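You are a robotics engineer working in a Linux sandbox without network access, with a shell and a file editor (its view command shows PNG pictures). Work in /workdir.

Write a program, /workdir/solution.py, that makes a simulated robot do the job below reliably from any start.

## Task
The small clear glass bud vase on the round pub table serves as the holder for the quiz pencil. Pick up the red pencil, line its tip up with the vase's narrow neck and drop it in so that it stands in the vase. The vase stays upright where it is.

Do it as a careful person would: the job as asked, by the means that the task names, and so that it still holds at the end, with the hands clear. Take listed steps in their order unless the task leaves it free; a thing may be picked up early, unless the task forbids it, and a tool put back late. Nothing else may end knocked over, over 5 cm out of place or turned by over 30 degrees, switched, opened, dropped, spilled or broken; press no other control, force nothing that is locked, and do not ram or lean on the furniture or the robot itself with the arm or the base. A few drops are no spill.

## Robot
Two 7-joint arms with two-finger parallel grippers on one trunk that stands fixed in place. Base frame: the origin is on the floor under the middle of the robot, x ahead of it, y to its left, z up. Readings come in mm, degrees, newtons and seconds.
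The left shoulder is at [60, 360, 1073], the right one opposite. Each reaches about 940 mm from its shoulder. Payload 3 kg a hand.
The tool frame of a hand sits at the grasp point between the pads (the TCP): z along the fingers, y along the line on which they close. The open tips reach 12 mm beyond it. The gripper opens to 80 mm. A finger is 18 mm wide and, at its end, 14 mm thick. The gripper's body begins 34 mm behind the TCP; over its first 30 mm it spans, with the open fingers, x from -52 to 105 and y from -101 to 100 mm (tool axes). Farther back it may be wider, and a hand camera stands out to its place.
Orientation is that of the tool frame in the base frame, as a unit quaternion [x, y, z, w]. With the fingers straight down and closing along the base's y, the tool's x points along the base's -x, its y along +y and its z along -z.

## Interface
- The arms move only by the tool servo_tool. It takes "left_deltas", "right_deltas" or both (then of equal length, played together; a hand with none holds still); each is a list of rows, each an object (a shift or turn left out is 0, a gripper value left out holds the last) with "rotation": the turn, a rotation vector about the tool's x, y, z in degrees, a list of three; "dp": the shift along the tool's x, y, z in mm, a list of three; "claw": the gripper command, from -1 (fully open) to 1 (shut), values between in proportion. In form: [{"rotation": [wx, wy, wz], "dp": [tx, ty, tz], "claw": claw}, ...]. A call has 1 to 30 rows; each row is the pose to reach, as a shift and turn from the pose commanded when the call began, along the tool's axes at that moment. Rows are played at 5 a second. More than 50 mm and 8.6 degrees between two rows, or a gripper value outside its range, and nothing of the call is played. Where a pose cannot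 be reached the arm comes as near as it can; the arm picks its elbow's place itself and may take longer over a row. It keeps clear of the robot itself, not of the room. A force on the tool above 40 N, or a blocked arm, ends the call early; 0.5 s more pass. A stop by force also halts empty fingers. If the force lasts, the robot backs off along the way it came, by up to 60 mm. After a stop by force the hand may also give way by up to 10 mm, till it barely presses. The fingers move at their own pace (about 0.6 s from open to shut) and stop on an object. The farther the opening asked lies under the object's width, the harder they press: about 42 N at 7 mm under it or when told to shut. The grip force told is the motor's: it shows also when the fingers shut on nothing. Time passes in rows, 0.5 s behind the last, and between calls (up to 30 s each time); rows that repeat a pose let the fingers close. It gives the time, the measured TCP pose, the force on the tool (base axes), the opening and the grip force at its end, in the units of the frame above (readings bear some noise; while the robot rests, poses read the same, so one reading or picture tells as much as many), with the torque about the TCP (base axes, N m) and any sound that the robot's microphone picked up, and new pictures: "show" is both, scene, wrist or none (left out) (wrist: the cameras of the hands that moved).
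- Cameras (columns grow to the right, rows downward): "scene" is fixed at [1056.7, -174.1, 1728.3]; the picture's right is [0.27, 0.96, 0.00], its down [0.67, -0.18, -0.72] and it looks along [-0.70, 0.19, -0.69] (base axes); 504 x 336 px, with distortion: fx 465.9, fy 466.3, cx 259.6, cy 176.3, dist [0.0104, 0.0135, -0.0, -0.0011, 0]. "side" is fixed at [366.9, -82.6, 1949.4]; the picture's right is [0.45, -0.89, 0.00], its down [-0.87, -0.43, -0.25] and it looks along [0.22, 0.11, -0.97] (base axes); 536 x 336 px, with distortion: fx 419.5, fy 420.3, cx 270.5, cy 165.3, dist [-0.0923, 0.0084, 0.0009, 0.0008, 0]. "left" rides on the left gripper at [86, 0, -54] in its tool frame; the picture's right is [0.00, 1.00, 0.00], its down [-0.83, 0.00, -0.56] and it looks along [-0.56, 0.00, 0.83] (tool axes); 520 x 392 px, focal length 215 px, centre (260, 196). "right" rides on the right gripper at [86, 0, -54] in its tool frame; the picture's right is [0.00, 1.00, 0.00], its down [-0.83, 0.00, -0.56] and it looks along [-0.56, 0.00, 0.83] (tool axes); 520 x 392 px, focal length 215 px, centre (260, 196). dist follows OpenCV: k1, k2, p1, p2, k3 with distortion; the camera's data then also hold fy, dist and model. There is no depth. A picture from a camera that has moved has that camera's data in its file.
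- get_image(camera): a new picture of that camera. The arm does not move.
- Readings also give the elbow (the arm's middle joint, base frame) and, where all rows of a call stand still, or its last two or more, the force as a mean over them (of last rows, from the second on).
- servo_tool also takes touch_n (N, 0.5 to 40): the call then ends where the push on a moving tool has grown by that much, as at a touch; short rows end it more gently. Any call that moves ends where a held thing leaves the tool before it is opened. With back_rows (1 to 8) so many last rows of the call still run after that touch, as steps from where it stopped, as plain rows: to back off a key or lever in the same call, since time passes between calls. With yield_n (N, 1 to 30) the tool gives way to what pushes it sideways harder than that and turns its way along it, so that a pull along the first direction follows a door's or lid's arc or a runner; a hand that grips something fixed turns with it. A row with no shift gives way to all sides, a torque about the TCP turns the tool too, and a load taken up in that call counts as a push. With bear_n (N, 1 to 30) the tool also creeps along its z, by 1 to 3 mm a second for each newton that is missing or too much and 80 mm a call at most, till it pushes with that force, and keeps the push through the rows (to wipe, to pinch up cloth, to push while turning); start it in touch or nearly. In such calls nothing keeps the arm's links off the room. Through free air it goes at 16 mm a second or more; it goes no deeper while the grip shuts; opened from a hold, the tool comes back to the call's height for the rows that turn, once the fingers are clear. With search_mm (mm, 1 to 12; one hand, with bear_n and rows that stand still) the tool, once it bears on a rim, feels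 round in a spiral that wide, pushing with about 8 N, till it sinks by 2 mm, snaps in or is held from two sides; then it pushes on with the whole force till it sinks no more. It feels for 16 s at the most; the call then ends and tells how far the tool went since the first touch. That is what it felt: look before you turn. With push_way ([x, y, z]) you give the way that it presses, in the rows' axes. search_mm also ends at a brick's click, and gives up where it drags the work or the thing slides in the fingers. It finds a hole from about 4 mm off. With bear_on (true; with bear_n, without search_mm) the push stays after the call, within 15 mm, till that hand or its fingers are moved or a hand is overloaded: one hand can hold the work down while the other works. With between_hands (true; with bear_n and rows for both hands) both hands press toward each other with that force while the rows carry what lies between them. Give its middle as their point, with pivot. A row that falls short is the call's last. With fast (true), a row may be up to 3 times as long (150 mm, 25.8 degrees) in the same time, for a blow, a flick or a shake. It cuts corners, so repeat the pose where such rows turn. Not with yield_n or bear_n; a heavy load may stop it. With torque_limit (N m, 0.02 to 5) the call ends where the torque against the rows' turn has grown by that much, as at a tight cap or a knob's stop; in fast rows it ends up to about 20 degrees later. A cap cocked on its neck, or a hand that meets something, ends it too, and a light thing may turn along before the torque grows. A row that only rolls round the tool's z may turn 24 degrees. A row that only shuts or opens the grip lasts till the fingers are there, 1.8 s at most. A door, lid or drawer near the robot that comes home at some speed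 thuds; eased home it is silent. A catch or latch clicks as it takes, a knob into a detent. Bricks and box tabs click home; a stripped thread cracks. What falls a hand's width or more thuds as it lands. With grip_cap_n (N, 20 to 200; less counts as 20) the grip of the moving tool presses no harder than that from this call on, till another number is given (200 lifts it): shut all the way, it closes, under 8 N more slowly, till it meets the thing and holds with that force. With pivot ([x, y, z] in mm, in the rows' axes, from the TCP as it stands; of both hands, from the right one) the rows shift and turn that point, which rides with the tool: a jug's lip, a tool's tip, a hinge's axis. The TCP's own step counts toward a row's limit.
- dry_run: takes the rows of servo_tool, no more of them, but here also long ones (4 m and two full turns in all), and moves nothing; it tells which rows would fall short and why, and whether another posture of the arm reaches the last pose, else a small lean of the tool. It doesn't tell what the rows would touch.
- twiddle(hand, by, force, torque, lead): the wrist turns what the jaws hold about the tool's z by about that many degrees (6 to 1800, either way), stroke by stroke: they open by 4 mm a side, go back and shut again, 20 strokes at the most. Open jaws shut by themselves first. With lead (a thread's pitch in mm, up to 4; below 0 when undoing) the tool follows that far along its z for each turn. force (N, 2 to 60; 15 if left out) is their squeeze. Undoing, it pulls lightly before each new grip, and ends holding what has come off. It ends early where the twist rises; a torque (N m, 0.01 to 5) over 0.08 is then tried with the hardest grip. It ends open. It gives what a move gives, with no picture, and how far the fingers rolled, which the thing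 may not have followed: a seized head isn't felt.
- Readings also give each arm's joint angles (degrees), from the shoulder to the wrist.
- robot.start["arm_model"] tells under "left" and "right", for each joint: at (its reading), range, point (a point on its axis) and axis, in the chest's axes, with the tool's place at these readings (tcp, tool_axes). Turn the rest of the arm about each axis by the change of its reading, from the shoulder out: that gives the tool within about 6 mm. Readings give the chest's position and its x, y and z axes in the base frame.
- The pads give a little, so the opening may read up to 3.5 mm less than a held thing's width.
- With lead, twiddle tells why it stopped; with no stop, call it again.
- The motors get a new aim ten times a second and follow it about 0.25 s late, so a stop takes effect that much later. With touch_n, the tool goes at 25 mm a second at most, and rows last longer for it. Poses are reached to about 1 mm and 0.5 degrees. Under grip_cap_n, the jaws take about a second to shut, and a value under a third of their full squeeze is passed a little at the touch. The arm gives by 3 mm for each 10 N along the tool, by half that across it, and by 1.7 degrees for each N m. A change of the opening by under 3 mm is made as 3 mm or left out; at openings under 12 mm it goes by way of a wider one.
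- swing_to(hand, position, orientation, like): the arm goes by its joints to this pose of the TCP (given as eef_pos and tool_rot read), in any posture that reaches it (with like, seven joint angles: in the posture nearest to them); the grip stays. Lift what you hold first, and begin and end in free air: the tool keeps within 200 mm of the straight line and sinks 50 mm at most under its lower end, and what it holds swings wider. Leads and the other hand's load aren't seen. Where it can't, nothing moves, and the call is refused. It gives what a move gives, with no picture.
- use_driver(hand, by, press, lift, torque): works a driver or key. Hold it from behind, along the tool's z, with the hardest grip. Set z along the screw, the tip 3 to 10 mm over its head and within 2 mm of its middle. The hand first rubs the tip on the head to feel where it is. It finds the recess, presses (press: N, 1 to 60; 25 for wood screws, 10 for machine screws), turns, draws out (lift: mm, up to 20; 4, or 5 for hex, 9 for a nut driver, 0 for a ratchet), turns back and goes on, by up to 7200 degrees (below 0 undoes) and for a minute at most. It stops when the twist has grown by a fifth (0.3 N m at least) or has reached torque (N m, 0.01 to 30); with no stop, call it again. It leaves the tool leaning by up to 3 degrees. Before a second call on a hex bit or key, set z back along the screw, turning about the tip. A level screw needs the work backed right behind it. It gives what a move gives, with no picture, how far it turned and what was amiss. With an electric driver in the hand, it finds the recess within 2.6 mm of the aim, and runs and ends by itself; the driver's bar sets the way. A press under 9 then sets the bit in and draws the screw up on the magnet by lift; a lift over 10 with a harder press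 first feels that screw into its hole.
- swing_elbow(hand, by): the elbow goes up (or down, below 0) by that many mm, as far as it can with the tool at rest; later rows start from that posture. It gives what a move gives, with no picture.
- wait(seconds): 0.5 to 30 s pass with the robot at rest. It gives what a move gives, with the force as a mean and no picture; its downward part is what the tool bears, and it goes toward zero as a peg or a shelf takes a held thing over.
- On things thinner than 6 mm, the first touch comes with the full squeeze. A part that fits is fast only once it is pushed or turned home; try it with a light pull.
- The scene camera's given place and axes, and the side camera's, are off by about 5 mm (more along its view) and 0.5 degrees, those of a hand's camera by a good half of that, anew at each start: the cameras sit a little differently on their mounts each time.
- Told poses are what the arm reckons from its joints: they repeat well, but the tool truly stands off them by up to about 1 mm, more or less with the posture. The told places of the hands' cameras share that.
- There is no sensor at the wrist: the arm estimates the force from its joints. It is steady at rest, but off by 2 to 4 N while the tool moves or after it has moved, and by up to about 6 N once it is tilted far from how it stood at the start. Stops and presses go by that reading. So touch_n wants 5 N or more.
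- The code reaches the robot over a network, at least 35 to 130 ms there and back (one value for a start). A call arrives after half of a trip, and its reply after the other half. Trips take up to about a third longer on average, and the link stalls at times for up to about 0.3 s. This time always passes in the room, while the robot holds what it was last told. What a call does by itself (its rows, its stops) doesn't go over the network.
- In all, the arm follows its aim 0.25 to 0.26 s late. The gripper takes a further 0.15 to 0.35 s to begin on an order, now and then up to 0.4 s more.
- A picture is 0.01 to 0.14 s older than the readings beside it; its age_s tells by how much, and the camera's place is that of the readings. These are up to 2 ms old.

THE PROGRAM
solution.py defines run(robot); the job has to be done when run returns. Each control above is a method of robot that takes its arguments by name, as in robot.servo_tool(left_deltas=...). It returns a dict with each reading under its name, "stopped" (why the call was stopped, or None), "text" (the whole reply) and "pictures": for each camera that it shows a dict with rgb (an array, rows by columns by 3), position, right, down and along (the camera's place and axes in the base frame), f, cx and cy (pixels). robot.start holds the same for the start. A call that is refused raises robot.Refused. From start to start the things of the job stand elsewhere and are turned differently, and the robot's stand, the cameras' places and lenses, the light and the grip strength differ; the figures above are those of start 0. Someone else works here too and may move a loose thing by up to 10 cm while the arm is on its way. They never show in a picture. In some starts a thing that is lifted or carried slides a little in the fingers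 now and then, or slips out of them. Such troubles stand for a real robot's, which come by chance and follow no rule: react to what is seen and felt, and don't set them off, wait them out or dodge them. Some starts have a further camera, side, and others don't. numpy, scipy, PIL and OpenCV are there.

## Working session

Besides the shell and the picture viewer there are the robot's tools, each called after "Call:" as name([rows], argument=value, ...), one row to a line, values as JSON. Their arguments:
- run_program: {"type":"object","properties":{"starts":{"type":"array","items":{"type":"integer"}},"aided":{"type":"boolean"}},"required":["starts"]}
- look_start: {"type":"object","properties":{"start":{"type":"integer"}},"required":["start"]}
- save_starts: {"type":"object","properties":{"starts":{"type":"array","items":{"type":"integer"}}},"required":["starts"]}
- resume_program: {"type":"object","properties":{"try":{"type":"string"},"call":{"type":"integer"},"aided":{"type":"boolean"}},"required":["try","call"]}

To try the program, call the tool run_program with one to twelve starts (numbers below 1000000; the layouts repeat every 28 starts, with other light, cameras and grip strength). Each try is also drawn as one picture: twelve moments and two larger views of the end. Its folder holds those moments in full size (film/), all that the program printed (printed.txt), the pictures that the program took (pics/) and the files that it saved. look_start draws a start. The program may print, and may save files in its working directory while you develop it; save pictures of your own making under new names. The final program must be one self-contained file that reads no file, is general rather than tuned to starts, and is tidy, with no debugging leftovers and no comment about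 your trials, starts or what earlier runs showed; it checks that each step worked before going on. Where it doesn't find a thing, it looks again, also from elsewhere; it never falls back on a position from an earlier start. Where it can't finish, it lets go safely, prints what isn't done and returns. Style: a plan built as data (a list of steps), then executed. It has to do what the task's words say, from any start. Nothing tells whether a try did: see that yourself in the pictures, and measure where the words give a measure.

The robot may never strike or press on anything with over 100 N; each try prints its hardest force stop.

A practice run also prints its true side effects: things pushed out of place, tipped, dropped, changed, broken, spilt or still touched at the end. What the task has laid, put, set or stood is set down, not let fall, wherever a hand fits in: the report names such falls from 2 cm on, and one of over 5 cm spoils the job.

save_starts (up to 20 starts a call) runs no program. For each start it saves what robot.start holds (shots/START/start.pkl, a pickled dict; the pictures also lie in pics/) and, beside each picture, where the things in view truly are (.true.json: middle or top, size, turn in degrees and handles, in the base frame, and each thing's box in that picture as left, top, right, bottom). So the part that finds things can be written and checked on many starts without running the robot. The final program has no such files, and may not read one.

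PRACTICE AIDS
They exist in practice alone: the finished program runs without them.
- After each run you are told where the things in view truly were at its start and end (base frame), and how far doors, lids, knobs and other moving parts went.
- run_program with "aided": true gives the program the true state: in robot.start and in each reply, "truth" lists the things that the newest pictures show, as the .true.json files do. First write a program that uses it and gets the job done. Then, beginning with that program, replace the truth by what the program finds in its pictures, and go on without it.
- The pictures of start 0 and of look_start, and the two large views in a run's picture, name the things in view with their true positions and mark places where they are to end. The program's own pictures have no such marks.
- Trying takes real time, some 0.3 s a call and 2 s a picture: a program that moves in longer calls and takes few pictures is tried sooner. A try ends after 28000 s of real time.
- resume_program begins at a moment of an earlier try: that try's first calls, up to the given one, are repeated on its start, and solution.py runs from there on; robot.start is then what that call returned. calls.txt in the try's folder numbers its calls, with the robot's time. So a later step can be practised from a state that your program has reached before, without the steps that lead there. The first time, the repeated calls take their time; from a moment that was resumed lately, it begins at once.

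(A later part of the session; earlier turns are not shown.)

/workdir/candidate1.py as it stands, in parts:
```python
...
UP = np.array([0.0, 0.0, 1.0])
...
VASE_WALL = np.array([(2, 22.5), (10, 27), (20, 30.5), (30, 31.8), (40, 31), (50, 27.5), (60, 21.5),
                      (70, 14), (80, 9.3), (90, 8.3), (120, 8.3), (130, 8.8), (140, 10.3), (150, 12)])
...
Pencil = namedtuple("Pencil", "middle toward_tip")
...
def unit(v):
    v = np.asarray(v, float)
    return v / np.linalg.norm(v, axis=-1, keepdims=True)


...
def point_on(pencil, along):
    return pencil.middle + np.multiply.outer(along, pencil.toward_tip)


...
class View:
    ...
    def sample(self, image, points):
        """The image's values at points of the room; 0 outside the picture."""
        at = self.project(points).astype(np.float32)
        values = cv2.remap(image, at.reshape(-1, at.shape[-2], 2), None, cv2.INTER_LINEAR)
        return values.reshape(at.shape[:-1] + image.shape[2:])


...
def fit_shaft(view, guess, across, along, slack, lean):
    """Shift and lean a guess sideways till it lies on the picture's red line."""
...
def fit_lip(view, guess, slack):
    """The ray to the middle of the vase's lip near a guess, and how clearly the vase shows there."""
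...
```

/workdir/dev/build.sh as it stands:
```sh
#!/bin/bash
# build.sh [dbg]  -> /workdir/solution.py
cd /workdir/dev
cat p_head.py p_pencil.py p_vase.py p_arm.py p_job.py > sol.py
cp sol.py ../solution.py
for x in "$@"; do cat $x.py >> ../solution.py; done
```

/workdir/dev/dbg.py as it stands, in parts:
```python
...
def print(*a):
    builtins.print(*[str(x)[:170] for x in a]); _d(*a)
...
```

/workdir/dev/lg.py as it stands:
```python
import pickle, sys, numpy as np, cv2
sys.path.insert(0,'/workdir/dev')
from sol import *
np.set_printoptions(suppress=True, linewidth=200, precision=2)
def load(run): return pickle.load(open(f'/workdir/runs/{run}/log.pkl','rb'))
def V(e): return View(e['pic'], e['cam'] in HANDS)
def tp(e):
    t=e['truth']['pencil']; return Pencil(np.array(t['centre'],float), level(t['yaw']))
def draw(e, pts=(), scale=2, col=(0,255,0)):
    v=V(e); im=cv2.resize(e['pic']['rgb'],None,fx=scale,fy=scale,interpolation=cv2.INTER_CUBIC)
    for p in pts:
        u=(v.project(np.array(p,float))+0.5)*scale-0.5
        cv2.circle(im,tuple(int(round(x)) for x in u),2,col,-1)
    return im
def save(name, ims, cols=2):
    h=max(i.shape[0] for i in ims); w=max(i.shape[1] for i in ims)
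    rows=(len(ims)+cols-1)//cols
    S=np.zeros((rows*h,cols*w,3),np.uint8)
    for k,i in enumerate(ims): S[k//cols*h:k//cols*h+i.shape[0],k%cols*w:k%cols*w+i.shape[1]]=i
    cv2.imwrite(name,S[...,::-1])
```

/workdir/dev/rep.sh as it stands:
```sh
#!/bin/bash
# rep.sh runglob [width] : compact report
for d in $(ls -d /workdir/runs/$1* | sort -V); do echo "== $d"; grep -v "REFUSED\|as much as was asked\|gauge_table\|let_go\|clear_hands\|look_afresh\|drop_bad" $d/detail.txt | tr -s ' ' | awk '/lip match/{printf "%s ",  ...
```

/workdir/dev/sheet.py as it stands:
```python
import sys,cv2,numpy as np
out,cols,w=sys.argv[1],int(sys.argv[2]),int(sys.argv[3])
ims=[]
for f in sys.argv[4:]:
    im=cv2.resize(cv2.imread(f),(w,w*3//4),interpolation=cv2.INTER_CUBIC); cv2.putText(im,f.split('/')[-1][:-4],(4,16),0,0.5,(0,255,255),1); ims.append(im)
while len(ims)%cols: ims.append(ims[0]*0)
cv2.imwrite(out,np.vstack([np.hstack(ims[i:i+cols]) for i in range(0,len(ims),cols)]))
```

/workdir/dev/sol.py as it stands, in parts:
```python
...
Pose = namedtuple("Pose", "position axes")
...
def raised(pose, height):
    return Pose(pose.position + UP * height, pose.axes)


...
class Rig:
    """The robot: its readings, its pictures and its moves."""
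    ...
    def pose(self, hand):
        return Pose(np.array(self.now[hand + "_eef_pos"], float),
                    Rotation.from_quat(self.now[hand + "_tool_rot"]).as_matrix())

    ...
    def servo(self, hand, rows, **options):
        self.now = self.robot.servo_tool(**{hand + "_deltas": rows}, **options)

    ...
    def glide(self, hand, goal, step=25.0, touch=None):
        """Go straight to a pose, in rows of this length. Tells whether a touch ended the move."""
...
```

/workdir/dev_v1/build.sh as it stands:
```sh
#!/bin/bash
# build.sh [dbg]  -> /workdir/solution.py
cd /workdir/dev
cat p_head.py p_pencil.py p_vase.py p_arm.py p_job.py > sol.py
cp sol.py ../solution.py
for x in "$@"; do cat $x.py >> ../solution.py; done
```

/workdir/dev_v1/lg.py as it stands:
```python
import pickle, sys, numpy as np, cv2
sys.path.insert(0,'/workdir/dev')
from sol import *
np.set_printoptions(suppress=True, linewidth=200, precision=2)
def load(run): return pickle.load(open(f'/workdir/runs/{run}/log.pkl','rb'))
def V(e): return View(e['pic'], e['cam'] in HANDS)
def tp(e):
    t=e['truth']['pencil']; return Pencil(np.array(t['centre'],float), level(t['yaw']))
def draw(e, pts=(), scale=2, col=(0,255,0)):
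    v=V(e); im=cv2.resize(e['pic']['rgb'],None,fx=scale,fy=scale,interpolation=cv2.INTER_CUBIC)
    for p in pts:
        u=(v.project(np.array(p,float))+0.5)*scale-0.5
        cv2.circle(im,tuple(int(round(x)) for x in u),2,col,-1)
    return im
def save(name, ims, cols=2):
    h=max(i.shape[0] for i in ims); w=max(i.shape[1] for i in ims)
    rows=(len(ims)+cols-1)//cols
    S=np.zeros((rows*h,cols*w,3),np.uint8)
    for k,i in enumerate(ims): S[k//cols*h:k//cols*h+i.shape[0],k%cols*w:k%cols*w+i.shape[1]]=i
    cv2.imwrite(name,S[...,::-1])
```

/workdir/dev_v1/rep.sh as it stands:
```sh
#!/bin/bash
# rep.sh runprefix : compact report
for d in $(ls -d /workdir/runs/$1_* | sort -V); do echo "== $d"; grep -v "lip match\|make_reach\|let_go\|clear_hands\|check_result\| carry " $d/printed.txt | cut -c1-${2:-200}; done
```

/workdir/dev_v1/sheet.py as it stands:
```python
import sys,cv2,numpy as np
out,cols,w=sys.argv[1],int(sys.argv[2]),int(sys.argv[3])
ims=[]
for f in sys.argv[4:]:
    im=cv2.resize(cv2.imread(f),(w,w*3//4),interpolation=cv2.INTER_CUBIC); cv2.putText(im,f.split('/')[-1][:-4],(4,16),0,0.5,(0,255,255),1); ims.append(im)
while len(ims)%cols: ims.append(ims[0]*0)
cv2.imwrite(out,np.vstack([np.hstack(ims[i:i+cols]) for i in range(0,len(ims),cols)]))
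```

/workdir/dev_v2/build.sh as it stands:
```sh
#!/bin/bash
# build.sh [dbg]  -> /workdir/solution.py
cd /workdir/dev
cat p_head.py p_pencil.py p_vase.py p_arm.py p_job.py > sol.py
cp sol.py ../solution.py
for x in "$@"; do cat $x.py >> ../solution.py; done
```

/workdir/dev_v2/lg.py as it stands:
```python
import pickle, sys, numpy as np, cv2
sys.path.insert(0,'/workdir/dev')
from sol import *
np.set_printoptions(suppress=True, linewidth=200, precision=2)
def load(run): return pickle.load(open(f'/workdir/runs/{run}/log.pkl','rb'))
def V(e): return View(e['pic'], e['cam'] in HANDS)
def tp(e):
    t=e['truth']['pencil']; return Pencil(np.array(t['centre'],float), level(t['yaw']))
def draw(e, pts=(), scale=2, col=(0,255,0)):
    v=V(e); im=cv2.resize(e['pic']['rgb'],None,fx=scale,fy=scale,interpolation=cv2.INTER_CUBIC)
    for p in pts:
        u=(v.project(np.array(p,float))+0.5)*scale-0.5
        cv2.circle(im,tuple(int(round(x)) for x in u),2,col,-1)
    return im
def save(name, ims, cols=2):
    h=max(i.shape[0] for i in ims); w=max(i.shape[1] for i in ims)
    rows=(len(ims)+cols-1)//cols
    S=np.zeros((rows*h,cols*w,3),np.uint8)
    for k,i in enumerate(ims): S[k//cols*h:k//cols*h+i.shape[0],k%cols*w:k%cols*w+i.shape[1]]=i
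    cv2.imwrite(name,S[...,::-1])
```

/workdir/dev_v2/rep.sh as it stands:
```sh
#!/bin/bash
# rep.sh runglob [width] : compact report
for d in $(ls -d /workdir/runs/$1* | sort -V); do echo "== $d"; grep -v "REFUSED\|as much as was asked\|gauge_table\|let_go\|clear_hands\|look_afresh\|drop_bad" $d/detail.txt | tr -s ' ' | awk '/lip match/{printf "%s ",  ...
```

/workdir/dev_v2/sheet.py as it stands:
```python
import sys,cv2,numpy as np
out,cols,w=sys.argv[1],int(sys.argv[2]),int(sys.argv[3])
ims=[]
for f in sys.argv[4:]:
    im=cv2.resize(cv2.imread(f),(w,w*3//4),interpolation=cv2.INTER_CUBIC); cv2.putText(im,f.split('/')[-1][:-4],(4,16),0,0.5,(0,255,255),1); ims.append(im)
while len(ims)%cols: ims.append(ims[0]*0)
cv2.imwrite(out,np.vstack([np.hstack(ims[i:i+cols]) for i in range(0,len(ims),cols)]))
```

View /workdir/runs/015_start103/film.png

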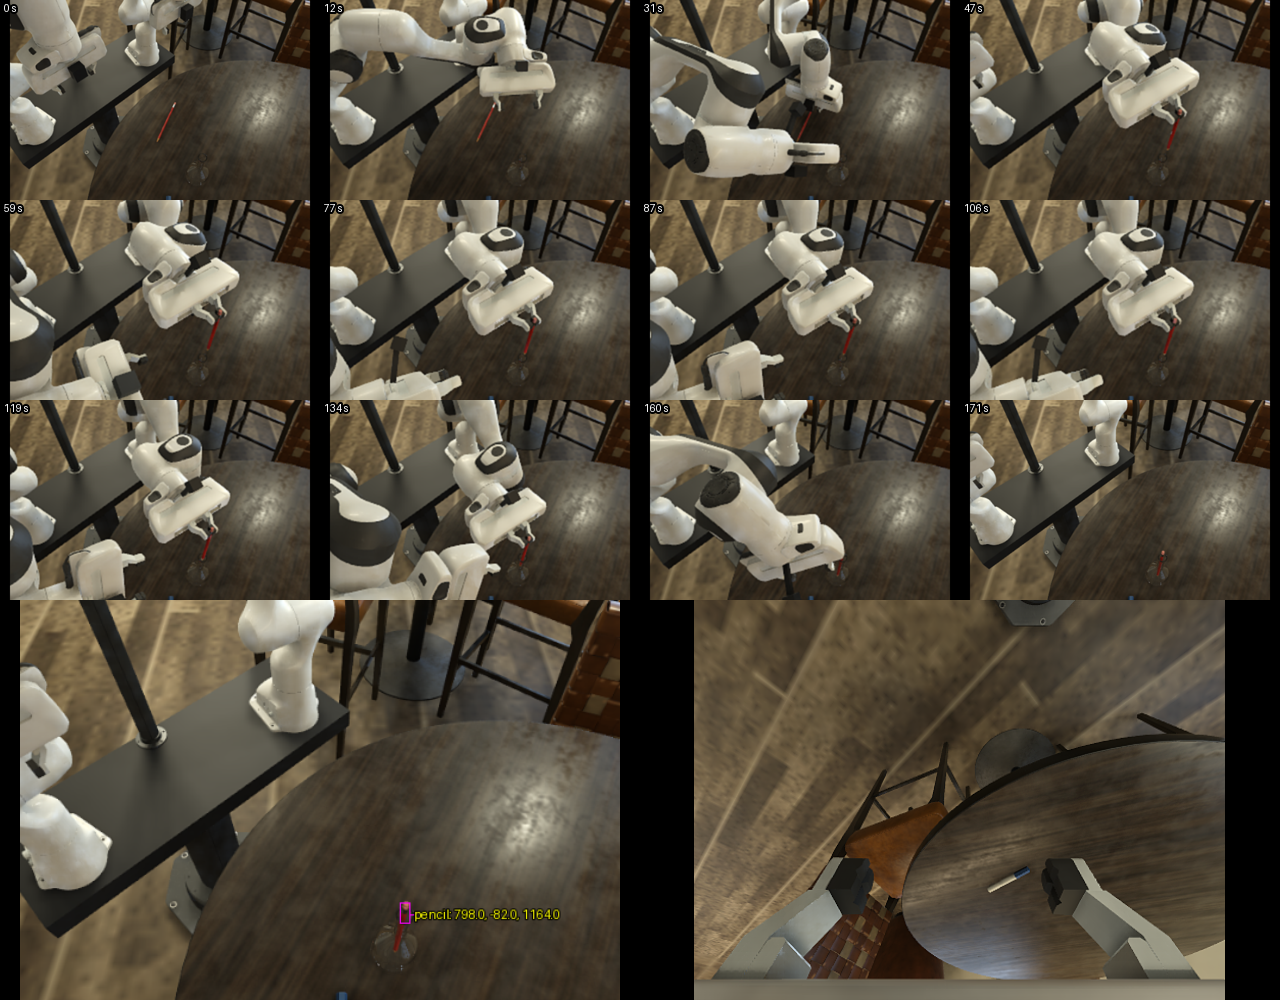

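```bash
cd /workdir; ls runs/015_start109/pics/*.png | tail -9; python3 dev/sheet.py dev/a.png 3 520 $(ls runs/015_start109/pics/*.png | grep -v "scene\|side" | tail -6); cat runs/015_start109/pics/$(ls runs/015_start109/pics | grep json | tail -1)
```

```text
runs/015_start109/pics/075_right.png
runs/015_start109/pics/094_right.png
runs/015_start109/pics/098_right.png
runs/015_start109/pics/102_scene.png
runs/015_start109/pics/103_side.png
runs/015_start109/pics/104_left.png
runs/015_start109/pics/105_right.png
runs/015_start109/pics/109_right.png
runs/015_start109/pics/113_right.png
{"position": [784.0, -273.7, 1430.9], "right": [0.9845, -0.1751, 0.0015], "down": [-0.1332, -0.7545, -0.6428], "along": [0.1137, 0.6326, -0.7661], "f": 215.2, "cx": 260.0, "cy": 196.0, "age_s": 0.024}
```

View /workdir/dev/a.png

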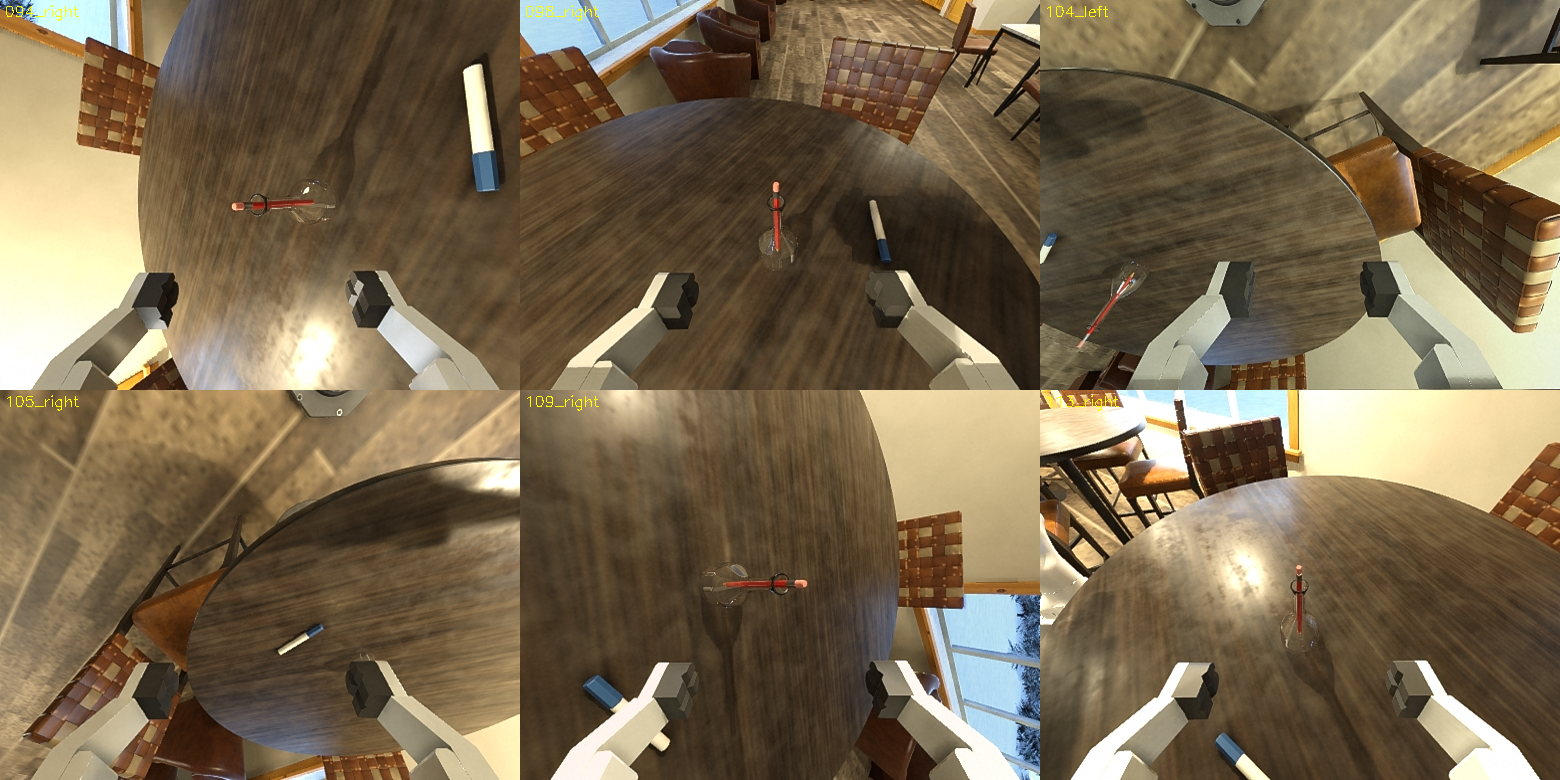

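```bash
cd /workdir/dev; ./build.sh dbg
```

```text
(no output)
```

Call:
run_program(starts=[103,109], aided=true)

```text
start 103: the program ran to its end; ended at 152 s after 89 calls; force stops 0; side effects: none; picture: runs/016_start103/film.png
truly, at the start (base frame, mm): pencil middle [594.0, -10.0, 1070.0], turned -67.0 degrees; bud vase top [798.0, -81.0, 1078.0], turned 5.0 degrees; bud vase middle [798.0, -81.0, 1141.0], turned 5.0 degrees
truly, at the end (base frame, mm): pencil middle [801.0, -76.0, 1164.0], turned 101.0 degrees
   VASE MOVED 65 lower [798.0, -81.0, 1141.0] -> [800.0, -85.0, 1145.0] 3
   VASE MOVED 66 lower [800.0, -85.0, 1145.0] -> [801.0, -87.0, 1142.0] 0
   VASE MOVED 71 lower [801.0, -87.0, 1142.0] -> [800.0, -84.0, 1145.0] 3
   VASE MOVED 72 lower [800.0, -84.0, 1145.0] -> [803.0, -82.0, 1145.0] 3
   VASE MOVED 73 lower [803.0, -82.0, 1145.0] -> [801.0, -79.0, 1142.0] 2
   VASE MOVED 77 let_go [801.0, -79.0, 1142.0] -> [800.0, -77.0, 1141.0] 0
Done: the pencil stands in the vase.

start 109: the program ran to its end; ended at 127 s after 82 calls; force stops 0; side effects: none; picture: runs/016_start109/film.png
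truly, at the start (base frame, mm): pencil middle [612.0, 178.0, 1070.0], turned 109.0 degrees; bud vase top [816.0, -88.0, 1078.0], turned -78.0 degrees; marker middle [721.0, -269.0, 1075.0], turned -135.0 degrees; bud vase middle [816.0, -88.0, 1141.0], turned -78.0 degrees
truly, at the end (base frame, mm): pencil middle [815.0, -87.0, 1164.0], turned 26.0 degrees; bud vase top [816.0, -88.0, 1078.0], turned -78.0 degrees
Could not check the result: the pencil is not seen standing in the vase
Done: the pencil stands in the vase.
```

```bash
cd /workdir; cp candidate1.py solution.py; dev/rep.sh 016 175 | sed 's/Grip.*//' | grep -v "find_lying\|bring_into"
```

```text
== /workdir/runs/016_start103
0.17 0.16 [ 8 t=12 cpu 3] find_vase None loose table 1066.6 lip [ 803.8 -82.9 1215.6] pencil False None
0.19 [ 24 t=36 cpu 1] pick_up left held table 1065.7 lip [ 803.8 -82.9 1215.6] pencil [ 594.1 -11.8 1069.5] 
[ 29 t=48 cpu 1] carry left held table 1065.7 lip [ 803.8 -82.9 1215.6] pencil [ 594.1 -11.8 1069.5] 
0.19 0.16  measure 40 [5.2 0.4] held [-60.4 -10.3 9.6] [-0.1 -0.2] true p-v [ 5. -1. 145.] tilt 90 est [ 4.5 -1.1 147.2]
0.18 0.17  measure 50 [0.7 0.2] held [-60.2 -9.2 9.5] [0. 0.1] true p-v [ 1. 0. 110.] tilt 90 est [ -0. 0.8 111.4]
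[ 50 t=79 cpu 1] line_up left held table 1065.7 lip [ 801.6 -74. 1214.4] pencil [ 594.1 -11.8 1069.5] 
 measure 62 [1.3 0.3] held [-60.2 -9.9 9.4] [-0.1 -0. ] true p-v [ 1. -1. 73.] tilt 90 est [-0.4 0.7 74.1]
[ 62 t=97 cpu 0] enter_neck left held table 1065.7 lip [ 801.6 -74. 1214.4] pencil [ 594.1 -11.8 1069.5] 
 VASE MOVED 65 lower [798.0, -81.0, 1141.0] -> [800.0, -85.0, 1145.0] 3
 VASE MOVED 66 lower [800.0, -85.0, 1145.0] -> [801.0, -87.0, 1142.0] 0
 VASE MOVED 71 lower [801.0, -87.0, 1142.0] -> [800.0, -84.0, 1145.0] 3
 VASE MOVED 72 lower [800.0, -84.0, 1145.0] -> [803.0, -82.0, 1145.0] 3
 VASE MOVED 73 lower [803.0, -82.0, 1145.0] -> [801.0, -79.0, 1142.0] 2
[ 76 t=128 cpu 0] lower left held table 1065.7 lip [ 802.4 -72.6 1214.4] pencil [ 594.1 -11.8 1069.5] 
[ 87 t=148 cpu 1] check_result left standing table 1065.7 lip [ 802.4 -72.6 1214.4] pencil [ 594.1 -11.8 1069.5] 
Done: the pencil stands in the vase.
== /workdir/runs/016_start109
0.22 0.23 [ 8 t=12 cpu 3] find_vase None loose table 1065.9 lip [ 812.3 -85.1 1214.9] pencil False None
0.12  PENCIL 21 32.0 [612.0, 178.0, 1070.0] -> [617.0, 180.0, 1070.0] 109.0 2
[ 24 t=36 cpu 1] pick_up left held table 1066.5 lip [ 812.3 -85.1 1214.9] pencil [ 616.2 177.4 1070.3] 
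[ 29 t=47 cpu 1] carry left held table 1066.5 lip [ 812.3 -85.1 1214.9] pencil [ 616.2 177.4 1070.3] 
0.21 0.28  measure 35 [3.6 0.7] held [62.4 -5.3 13.2] [0.2 0.7] true p-v [ -3. 3. 139.] tilt 90 est [ -3.6 4. 138.5]
0.28 0.20  measure 42 [0.6 0.6] held [62.1 -4.9 13.6] [ 0.2 -0.1] true p-v [ 0. -1. 113.] tilt 90 est [ 0.2 -0.6 113.5]
[ 42 t=61 cpu 0] line_up left held table 1066.5 lip [ 815.5 -95.2 1216.7] pencil [ 616.2 177.4 1070.3] 
 measure 50 [0.9 0.3] held [62.1 -4.5 14. ] [0. 0.1] true p-v [ 0. 0. 74.] tilt 90 est [ 0.4 -0.4 74.2]
[ 50 t=70 cpu 0] enter_neck left held table 1066.5 lip [ 815.5 -95.2 1216.7] pencil [ 616.2 177.4 1070.3] 
[ 55 t=89 cpu 0] lower left held table 1066.5 lip [ 815.5 -95.2 1216.7] pencil [ 616.2 177.4 1070.3] 
[ 68 t=112 cpu 1] check_result left released table 1066.5 lip [ 815.5 -95.2 1216.7] pencil [ 616.2 177.4 1070.3] 
Could not check the result: the pencil is not seen standing in the vase
[ 68 t=112 cpu 0] get_clear left loose table 1066.5 lip [ 815.5 -95.2 1216.7] pencil [ 616.2 177.4 1070.3] 
0.16 0.10 [ 80 t=123 cpu 1] find_vase left standing table 1066.5 lip [ 815.5 -95.2 1216.7] pencil [ 616.2 177.4 1070.3] 
Done: the pencil stands in the vase.
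```

```bash
cd /workdir; sed -n '/^6[0-9] /,/^77 /p' runs/016_start103/moves.txt | cut -c1-88 | sed 's/servo_tool//'; cat dev/sol.py > solution.py; cat >> solution.py <<'E'


def run(robot):
    class R:
        start = dict(robot.start)
    rig = Rig.__new__(Rig); rig.robot, rig.now = robot, robot.start
    h = 'left'; p0 = rig.pose(h)
    def tr():
        t = {x['name']: x for x in robot.get_image(camera='right')['truth'] if 'centre' in x}
        return t.get('bud vase', {}).get('centre'), t.get('bud vase', {}).get('tilt'), t['pencil']['centre']
    print(p0.position, tr())
    for step, touch in ((0.4, 5), (0.8, 6)):
        for d in ((1.0, -1.0), (0, -2), (2, 0)):
            a = Pose(p0.position + (*d, -12), p0.axes)
            rig.glide(h, a, step=3)
            c = rig.glide(h, raised(a, -9), step=step, touch=touch)
            z = rig.pose(h).position - p0.position; t1 = tr(); F = rig.now[h + '_contact_force']
            rig.glide(h, a, step=2)
            print(step, touch, d, c, z.round(1), F, t1, 'after', tr())
E
```

```text
60 swing_to enter_neck t=95.6 [790.3, -81.3, 1348.9] w=6.8 F=[-0.4, -2.2, 0.6] | [815.8,
61 wait enter_neck t=96.7 [790.4, -81.4, 1348.7] w=6.8 F=[-0.1, -1.6, 0.5] | [815.9, -23
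63  lower t=97.9 [791.3, -82.3, 1348.8] w=6.8 F=[0.1, -2.9, -0.1] | [815.8, -2
64  lower t=101.6 [790.4, -81.7, 1332.5] w=6.8 F=[0.9, -2.6, -0.5] | [815.9, -
65  lower t=102.6 [791.0, -81.6, 1337.5] w=6.8 F=[-0.3, -1.9, -2.5] | [815.9, 
66  lower t=103.6 [791.8, -82.6, 1337.3] w=6.8 F=[0.0, -3.3, -1.5] | [815.9, -
67  lower t=106.1 [791.7, -81.6, 1333.2] w=6.8 F=[1.8, -4.3, 0.0] | [815.8, -2
68  lower t=107.1 [792.4, -82.4, 1337.1] w=6.8 F=[-0.3, 0.2, -0.6] | [815.9, -
69  lower t=108.0 [788.8, -82.5, 1337.9] w=6.8 F=[-0.4, -3.5, -0.8] | [815.9, 
70  lower t=110.3 [788.7, -81.8, 1333.1] w=6.8 F=[0.4, -1.6, -0.7] | [815.9, -
71  lower t=111.3 [788.8, -82.0, 1337.2] w=6.8 F=[0.2, -1.3, -2.9] | [815.9, -
72  lower t=112.3 [790.6, -80.3, 1337.7] w=6.8 F=[-0.6, -1.0, -2.6] | [815.9, 
73  lower t=117.3 [791.3, -80.6, 1305.5] w=6.8 F=[0.4, -0.3, -0.4] | [815.9, -
74  lower t=118.2 [791.3, -80.6, 1305.5] w=6.8 F=[0.3, -0.4, -0.6] | [815.9, -
75  lower t=124.8 [792.4, -79.9, 1261.3] w=6.8 F=[-2.0, -1.1, -0.4] | [815.9, 
76  lower t=128.4 [791.3, -80.8, 1230.8] w=6.8 F=[0.0, -1.4, -1.6] | [815.9, -
77  let_go t=130.0 [791.2, -80.8, 1230.7] w=50.4 F=[0.4, -1.7, -1.2] | [815.9,
```

Call:
resume_program(try="016_start103", call=62, aided=true)

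```text
start 103: the program ran to its end; ended at 137 s after 31 calls; force stops 0; side effects: pencil is still touched; picture: runs/017_start103/film.png
truly, at the start (base frame, mm): pencil middle [594.0, -10.0, 1070.0], turned -67.0 degrees; bud vase top [798.0, -81.0, 1078.0], turned 5.0 degrees; bud vase middle [798.0, -81.0, 1141.0], turned 5.0 degrees
truly, at the end (base frame, mm): pencil middle [801.0, -84.0, 1276.0], turned -90.0 degrees; bud vase top [801.0, -86.0, 1079.0], turned 6.0 degrees; bud vase middle [801.0, -85.0, 1142.0], turned 6.0 degrees; marker middle [831.0, -230.0, 1074.0], turned -135.0 degrees
[ 790.9  -82.5 1348.5] ([798.0, -81.0, 1141.0], 0, [800.0, -83.0, 1288.0])
0.4 5 (1.0, -1.0) True [  0.6  -0.8 -15.3] [0.1, -2.5, 0.6] ([799.0, -83.0, 1142.0], 1, [800.0, -84.0, 1273.0]) after ([802.0, -90.0, 1142.0], 3, [801.0, -85.0, 1277.0])
0.4 5 (0, -2) False [  0.3  -1.8 -20.9] [1.6, 0.0, -1.5] ([802.0, -89.0, 1143.0], 3, [800.0, -85.0, 1267.0]) after ([801.0, -86.0, 1141.0], 0, [800.0, -85.0, 1275.0])
0.4 5 (2, 0) False [  1.5   0.3 -21.1] [0.3, -3.2, 1.2] ([801.0, -85.0, 1142.0], 0, [802.0, -84.0, 1267.0]) after ([801.0, -85.0, 1141.0], 0, [802.0, -83.0, 1276.0])
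0.8 6 (1.0, -1.0) False [  1.3  -0.6 -20.8] [-1.5, -1.8, -0.7] ([801.0, -85.0, 1141.0], 0, [801.0, -84.0, 1267.0]) after ([801.0, -85.0, 1141.0], 0, [800.0, -84.0, 1276.0])
0.8 6 (0, -2) False [ -0.3  -2.5 -21.1] [2.7, -2.2, -1.9] ([801.0, -85.0, 1142.0], 0, [799.0, -86.0, 1267.0]) after ([801.0, -86.0, 1141.0], 0, [800.0, -86.0, 1276.0])
0.8 6 (2, 0) False [  1.9   0.7 -20.9] [0.4, -1.4, -0.1] ([801.0, -85.0, 1142.0], 0, [802.0, -83.0, 1267.0]) after ([801.0, -85.0, 1142.0], 0, [801.0, -84.0, 1276.0])
```

```bash
cd /workdir; cp candidate1.py solution.py; cd dev; cat > t23.py <<'E'
from lg import *
L=load('016_start103'); ims=[]
for e in L:
    if e['step'] in('line_up','enter_neck'):
        v=V(e); T=e['truth']; lip=np.array([798,-81,1215.]); ac=unit(np.cross(lip-v.eye,UP)); s=lip-v.eye
        r,m=fit_lip(v,e['lip'],14); pl=v.eye+r*np.linalg.norm(s); el=(pl-lip)@ac
        z,a=np.meshgrid(np.arange(70,-110,-0.33),np.arange(-35,35,0.25),indexing='ij')
        im=np.clip(v.sample(v.rgb,pl+UP*z[...,None]+ac*a[...,None])*1.9,0,255).astype(np.uint8).copy()
        pc=np.array(T['pencil']['centre'],float); g=Pencil(pc,-UP); al=np.arange(-42,72,2.); al=al[point_on(g,al)[:,2]>lip[2]+4]
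        f=fit_shaft(v,g,ac,al,12,5); f=fit_shaft(v,f,ac,al,3,1.5)
        print(e['n'],'az',np.degrees(np.arctan2(s[1],s[0])).round(),'d',np.linalg.norm(s).round(),'lip',round(el,1),'pencil tip',round((point_on(f,74.)-point_on(g,74.))@ac,1),'top',round((point_on(f,-40.)-point_on(g,-40.))@ac,1), round(m,2))
        for h,rr in VASE_WALL:
            for o in (-rr,rr): cv2.circle(im,(int((o+35)*4),int((70-(h-149))*3)),1,(0,255,0),-1)
        ims.append(im)
save('a.png',ims[:4],4)
E
python3 t23.py
```

```text
33 az 71.0 d 352.0 lip 0.7 pencil tip 0.5 top 0.5 0.19
40 az 111.0 d 296.0 lip 6.4 pencil tip 6.3 top 5.0 0.16
43 az 111.0 d 296.0 lip 5.9 pencil tip 5.1 top 5.1 0.18
50 az 71.0 d 353.0 lip 1.2 pencil tip 0.2 top -0.1 0.17
55 az 71.0 d 353.0 lip -12.5 pencil tip -1.4 top 0.2 0.09
62 az 112.0 d 295.0 lip 5.9 pencil tip 5.1 top 4.5 0.1
```

View /workdir/dev/a.png

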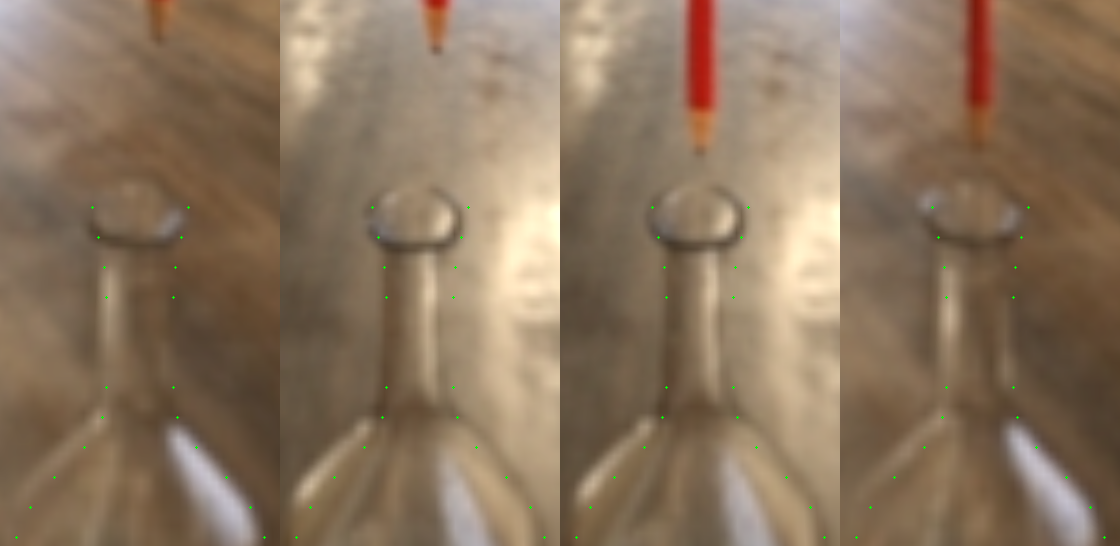

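```bash
cd /workdir && cmp solution.py candidate1.py && wc -l solution.py dev/p_*.py
```

```text
  1296 solution.py
   279 dev/p_arm.py
   217 dev/p_head.py
   508 dev/p_job.py
   208 dev/p_pencil.py
    84 dev/p_vase.py
  2592 total
```

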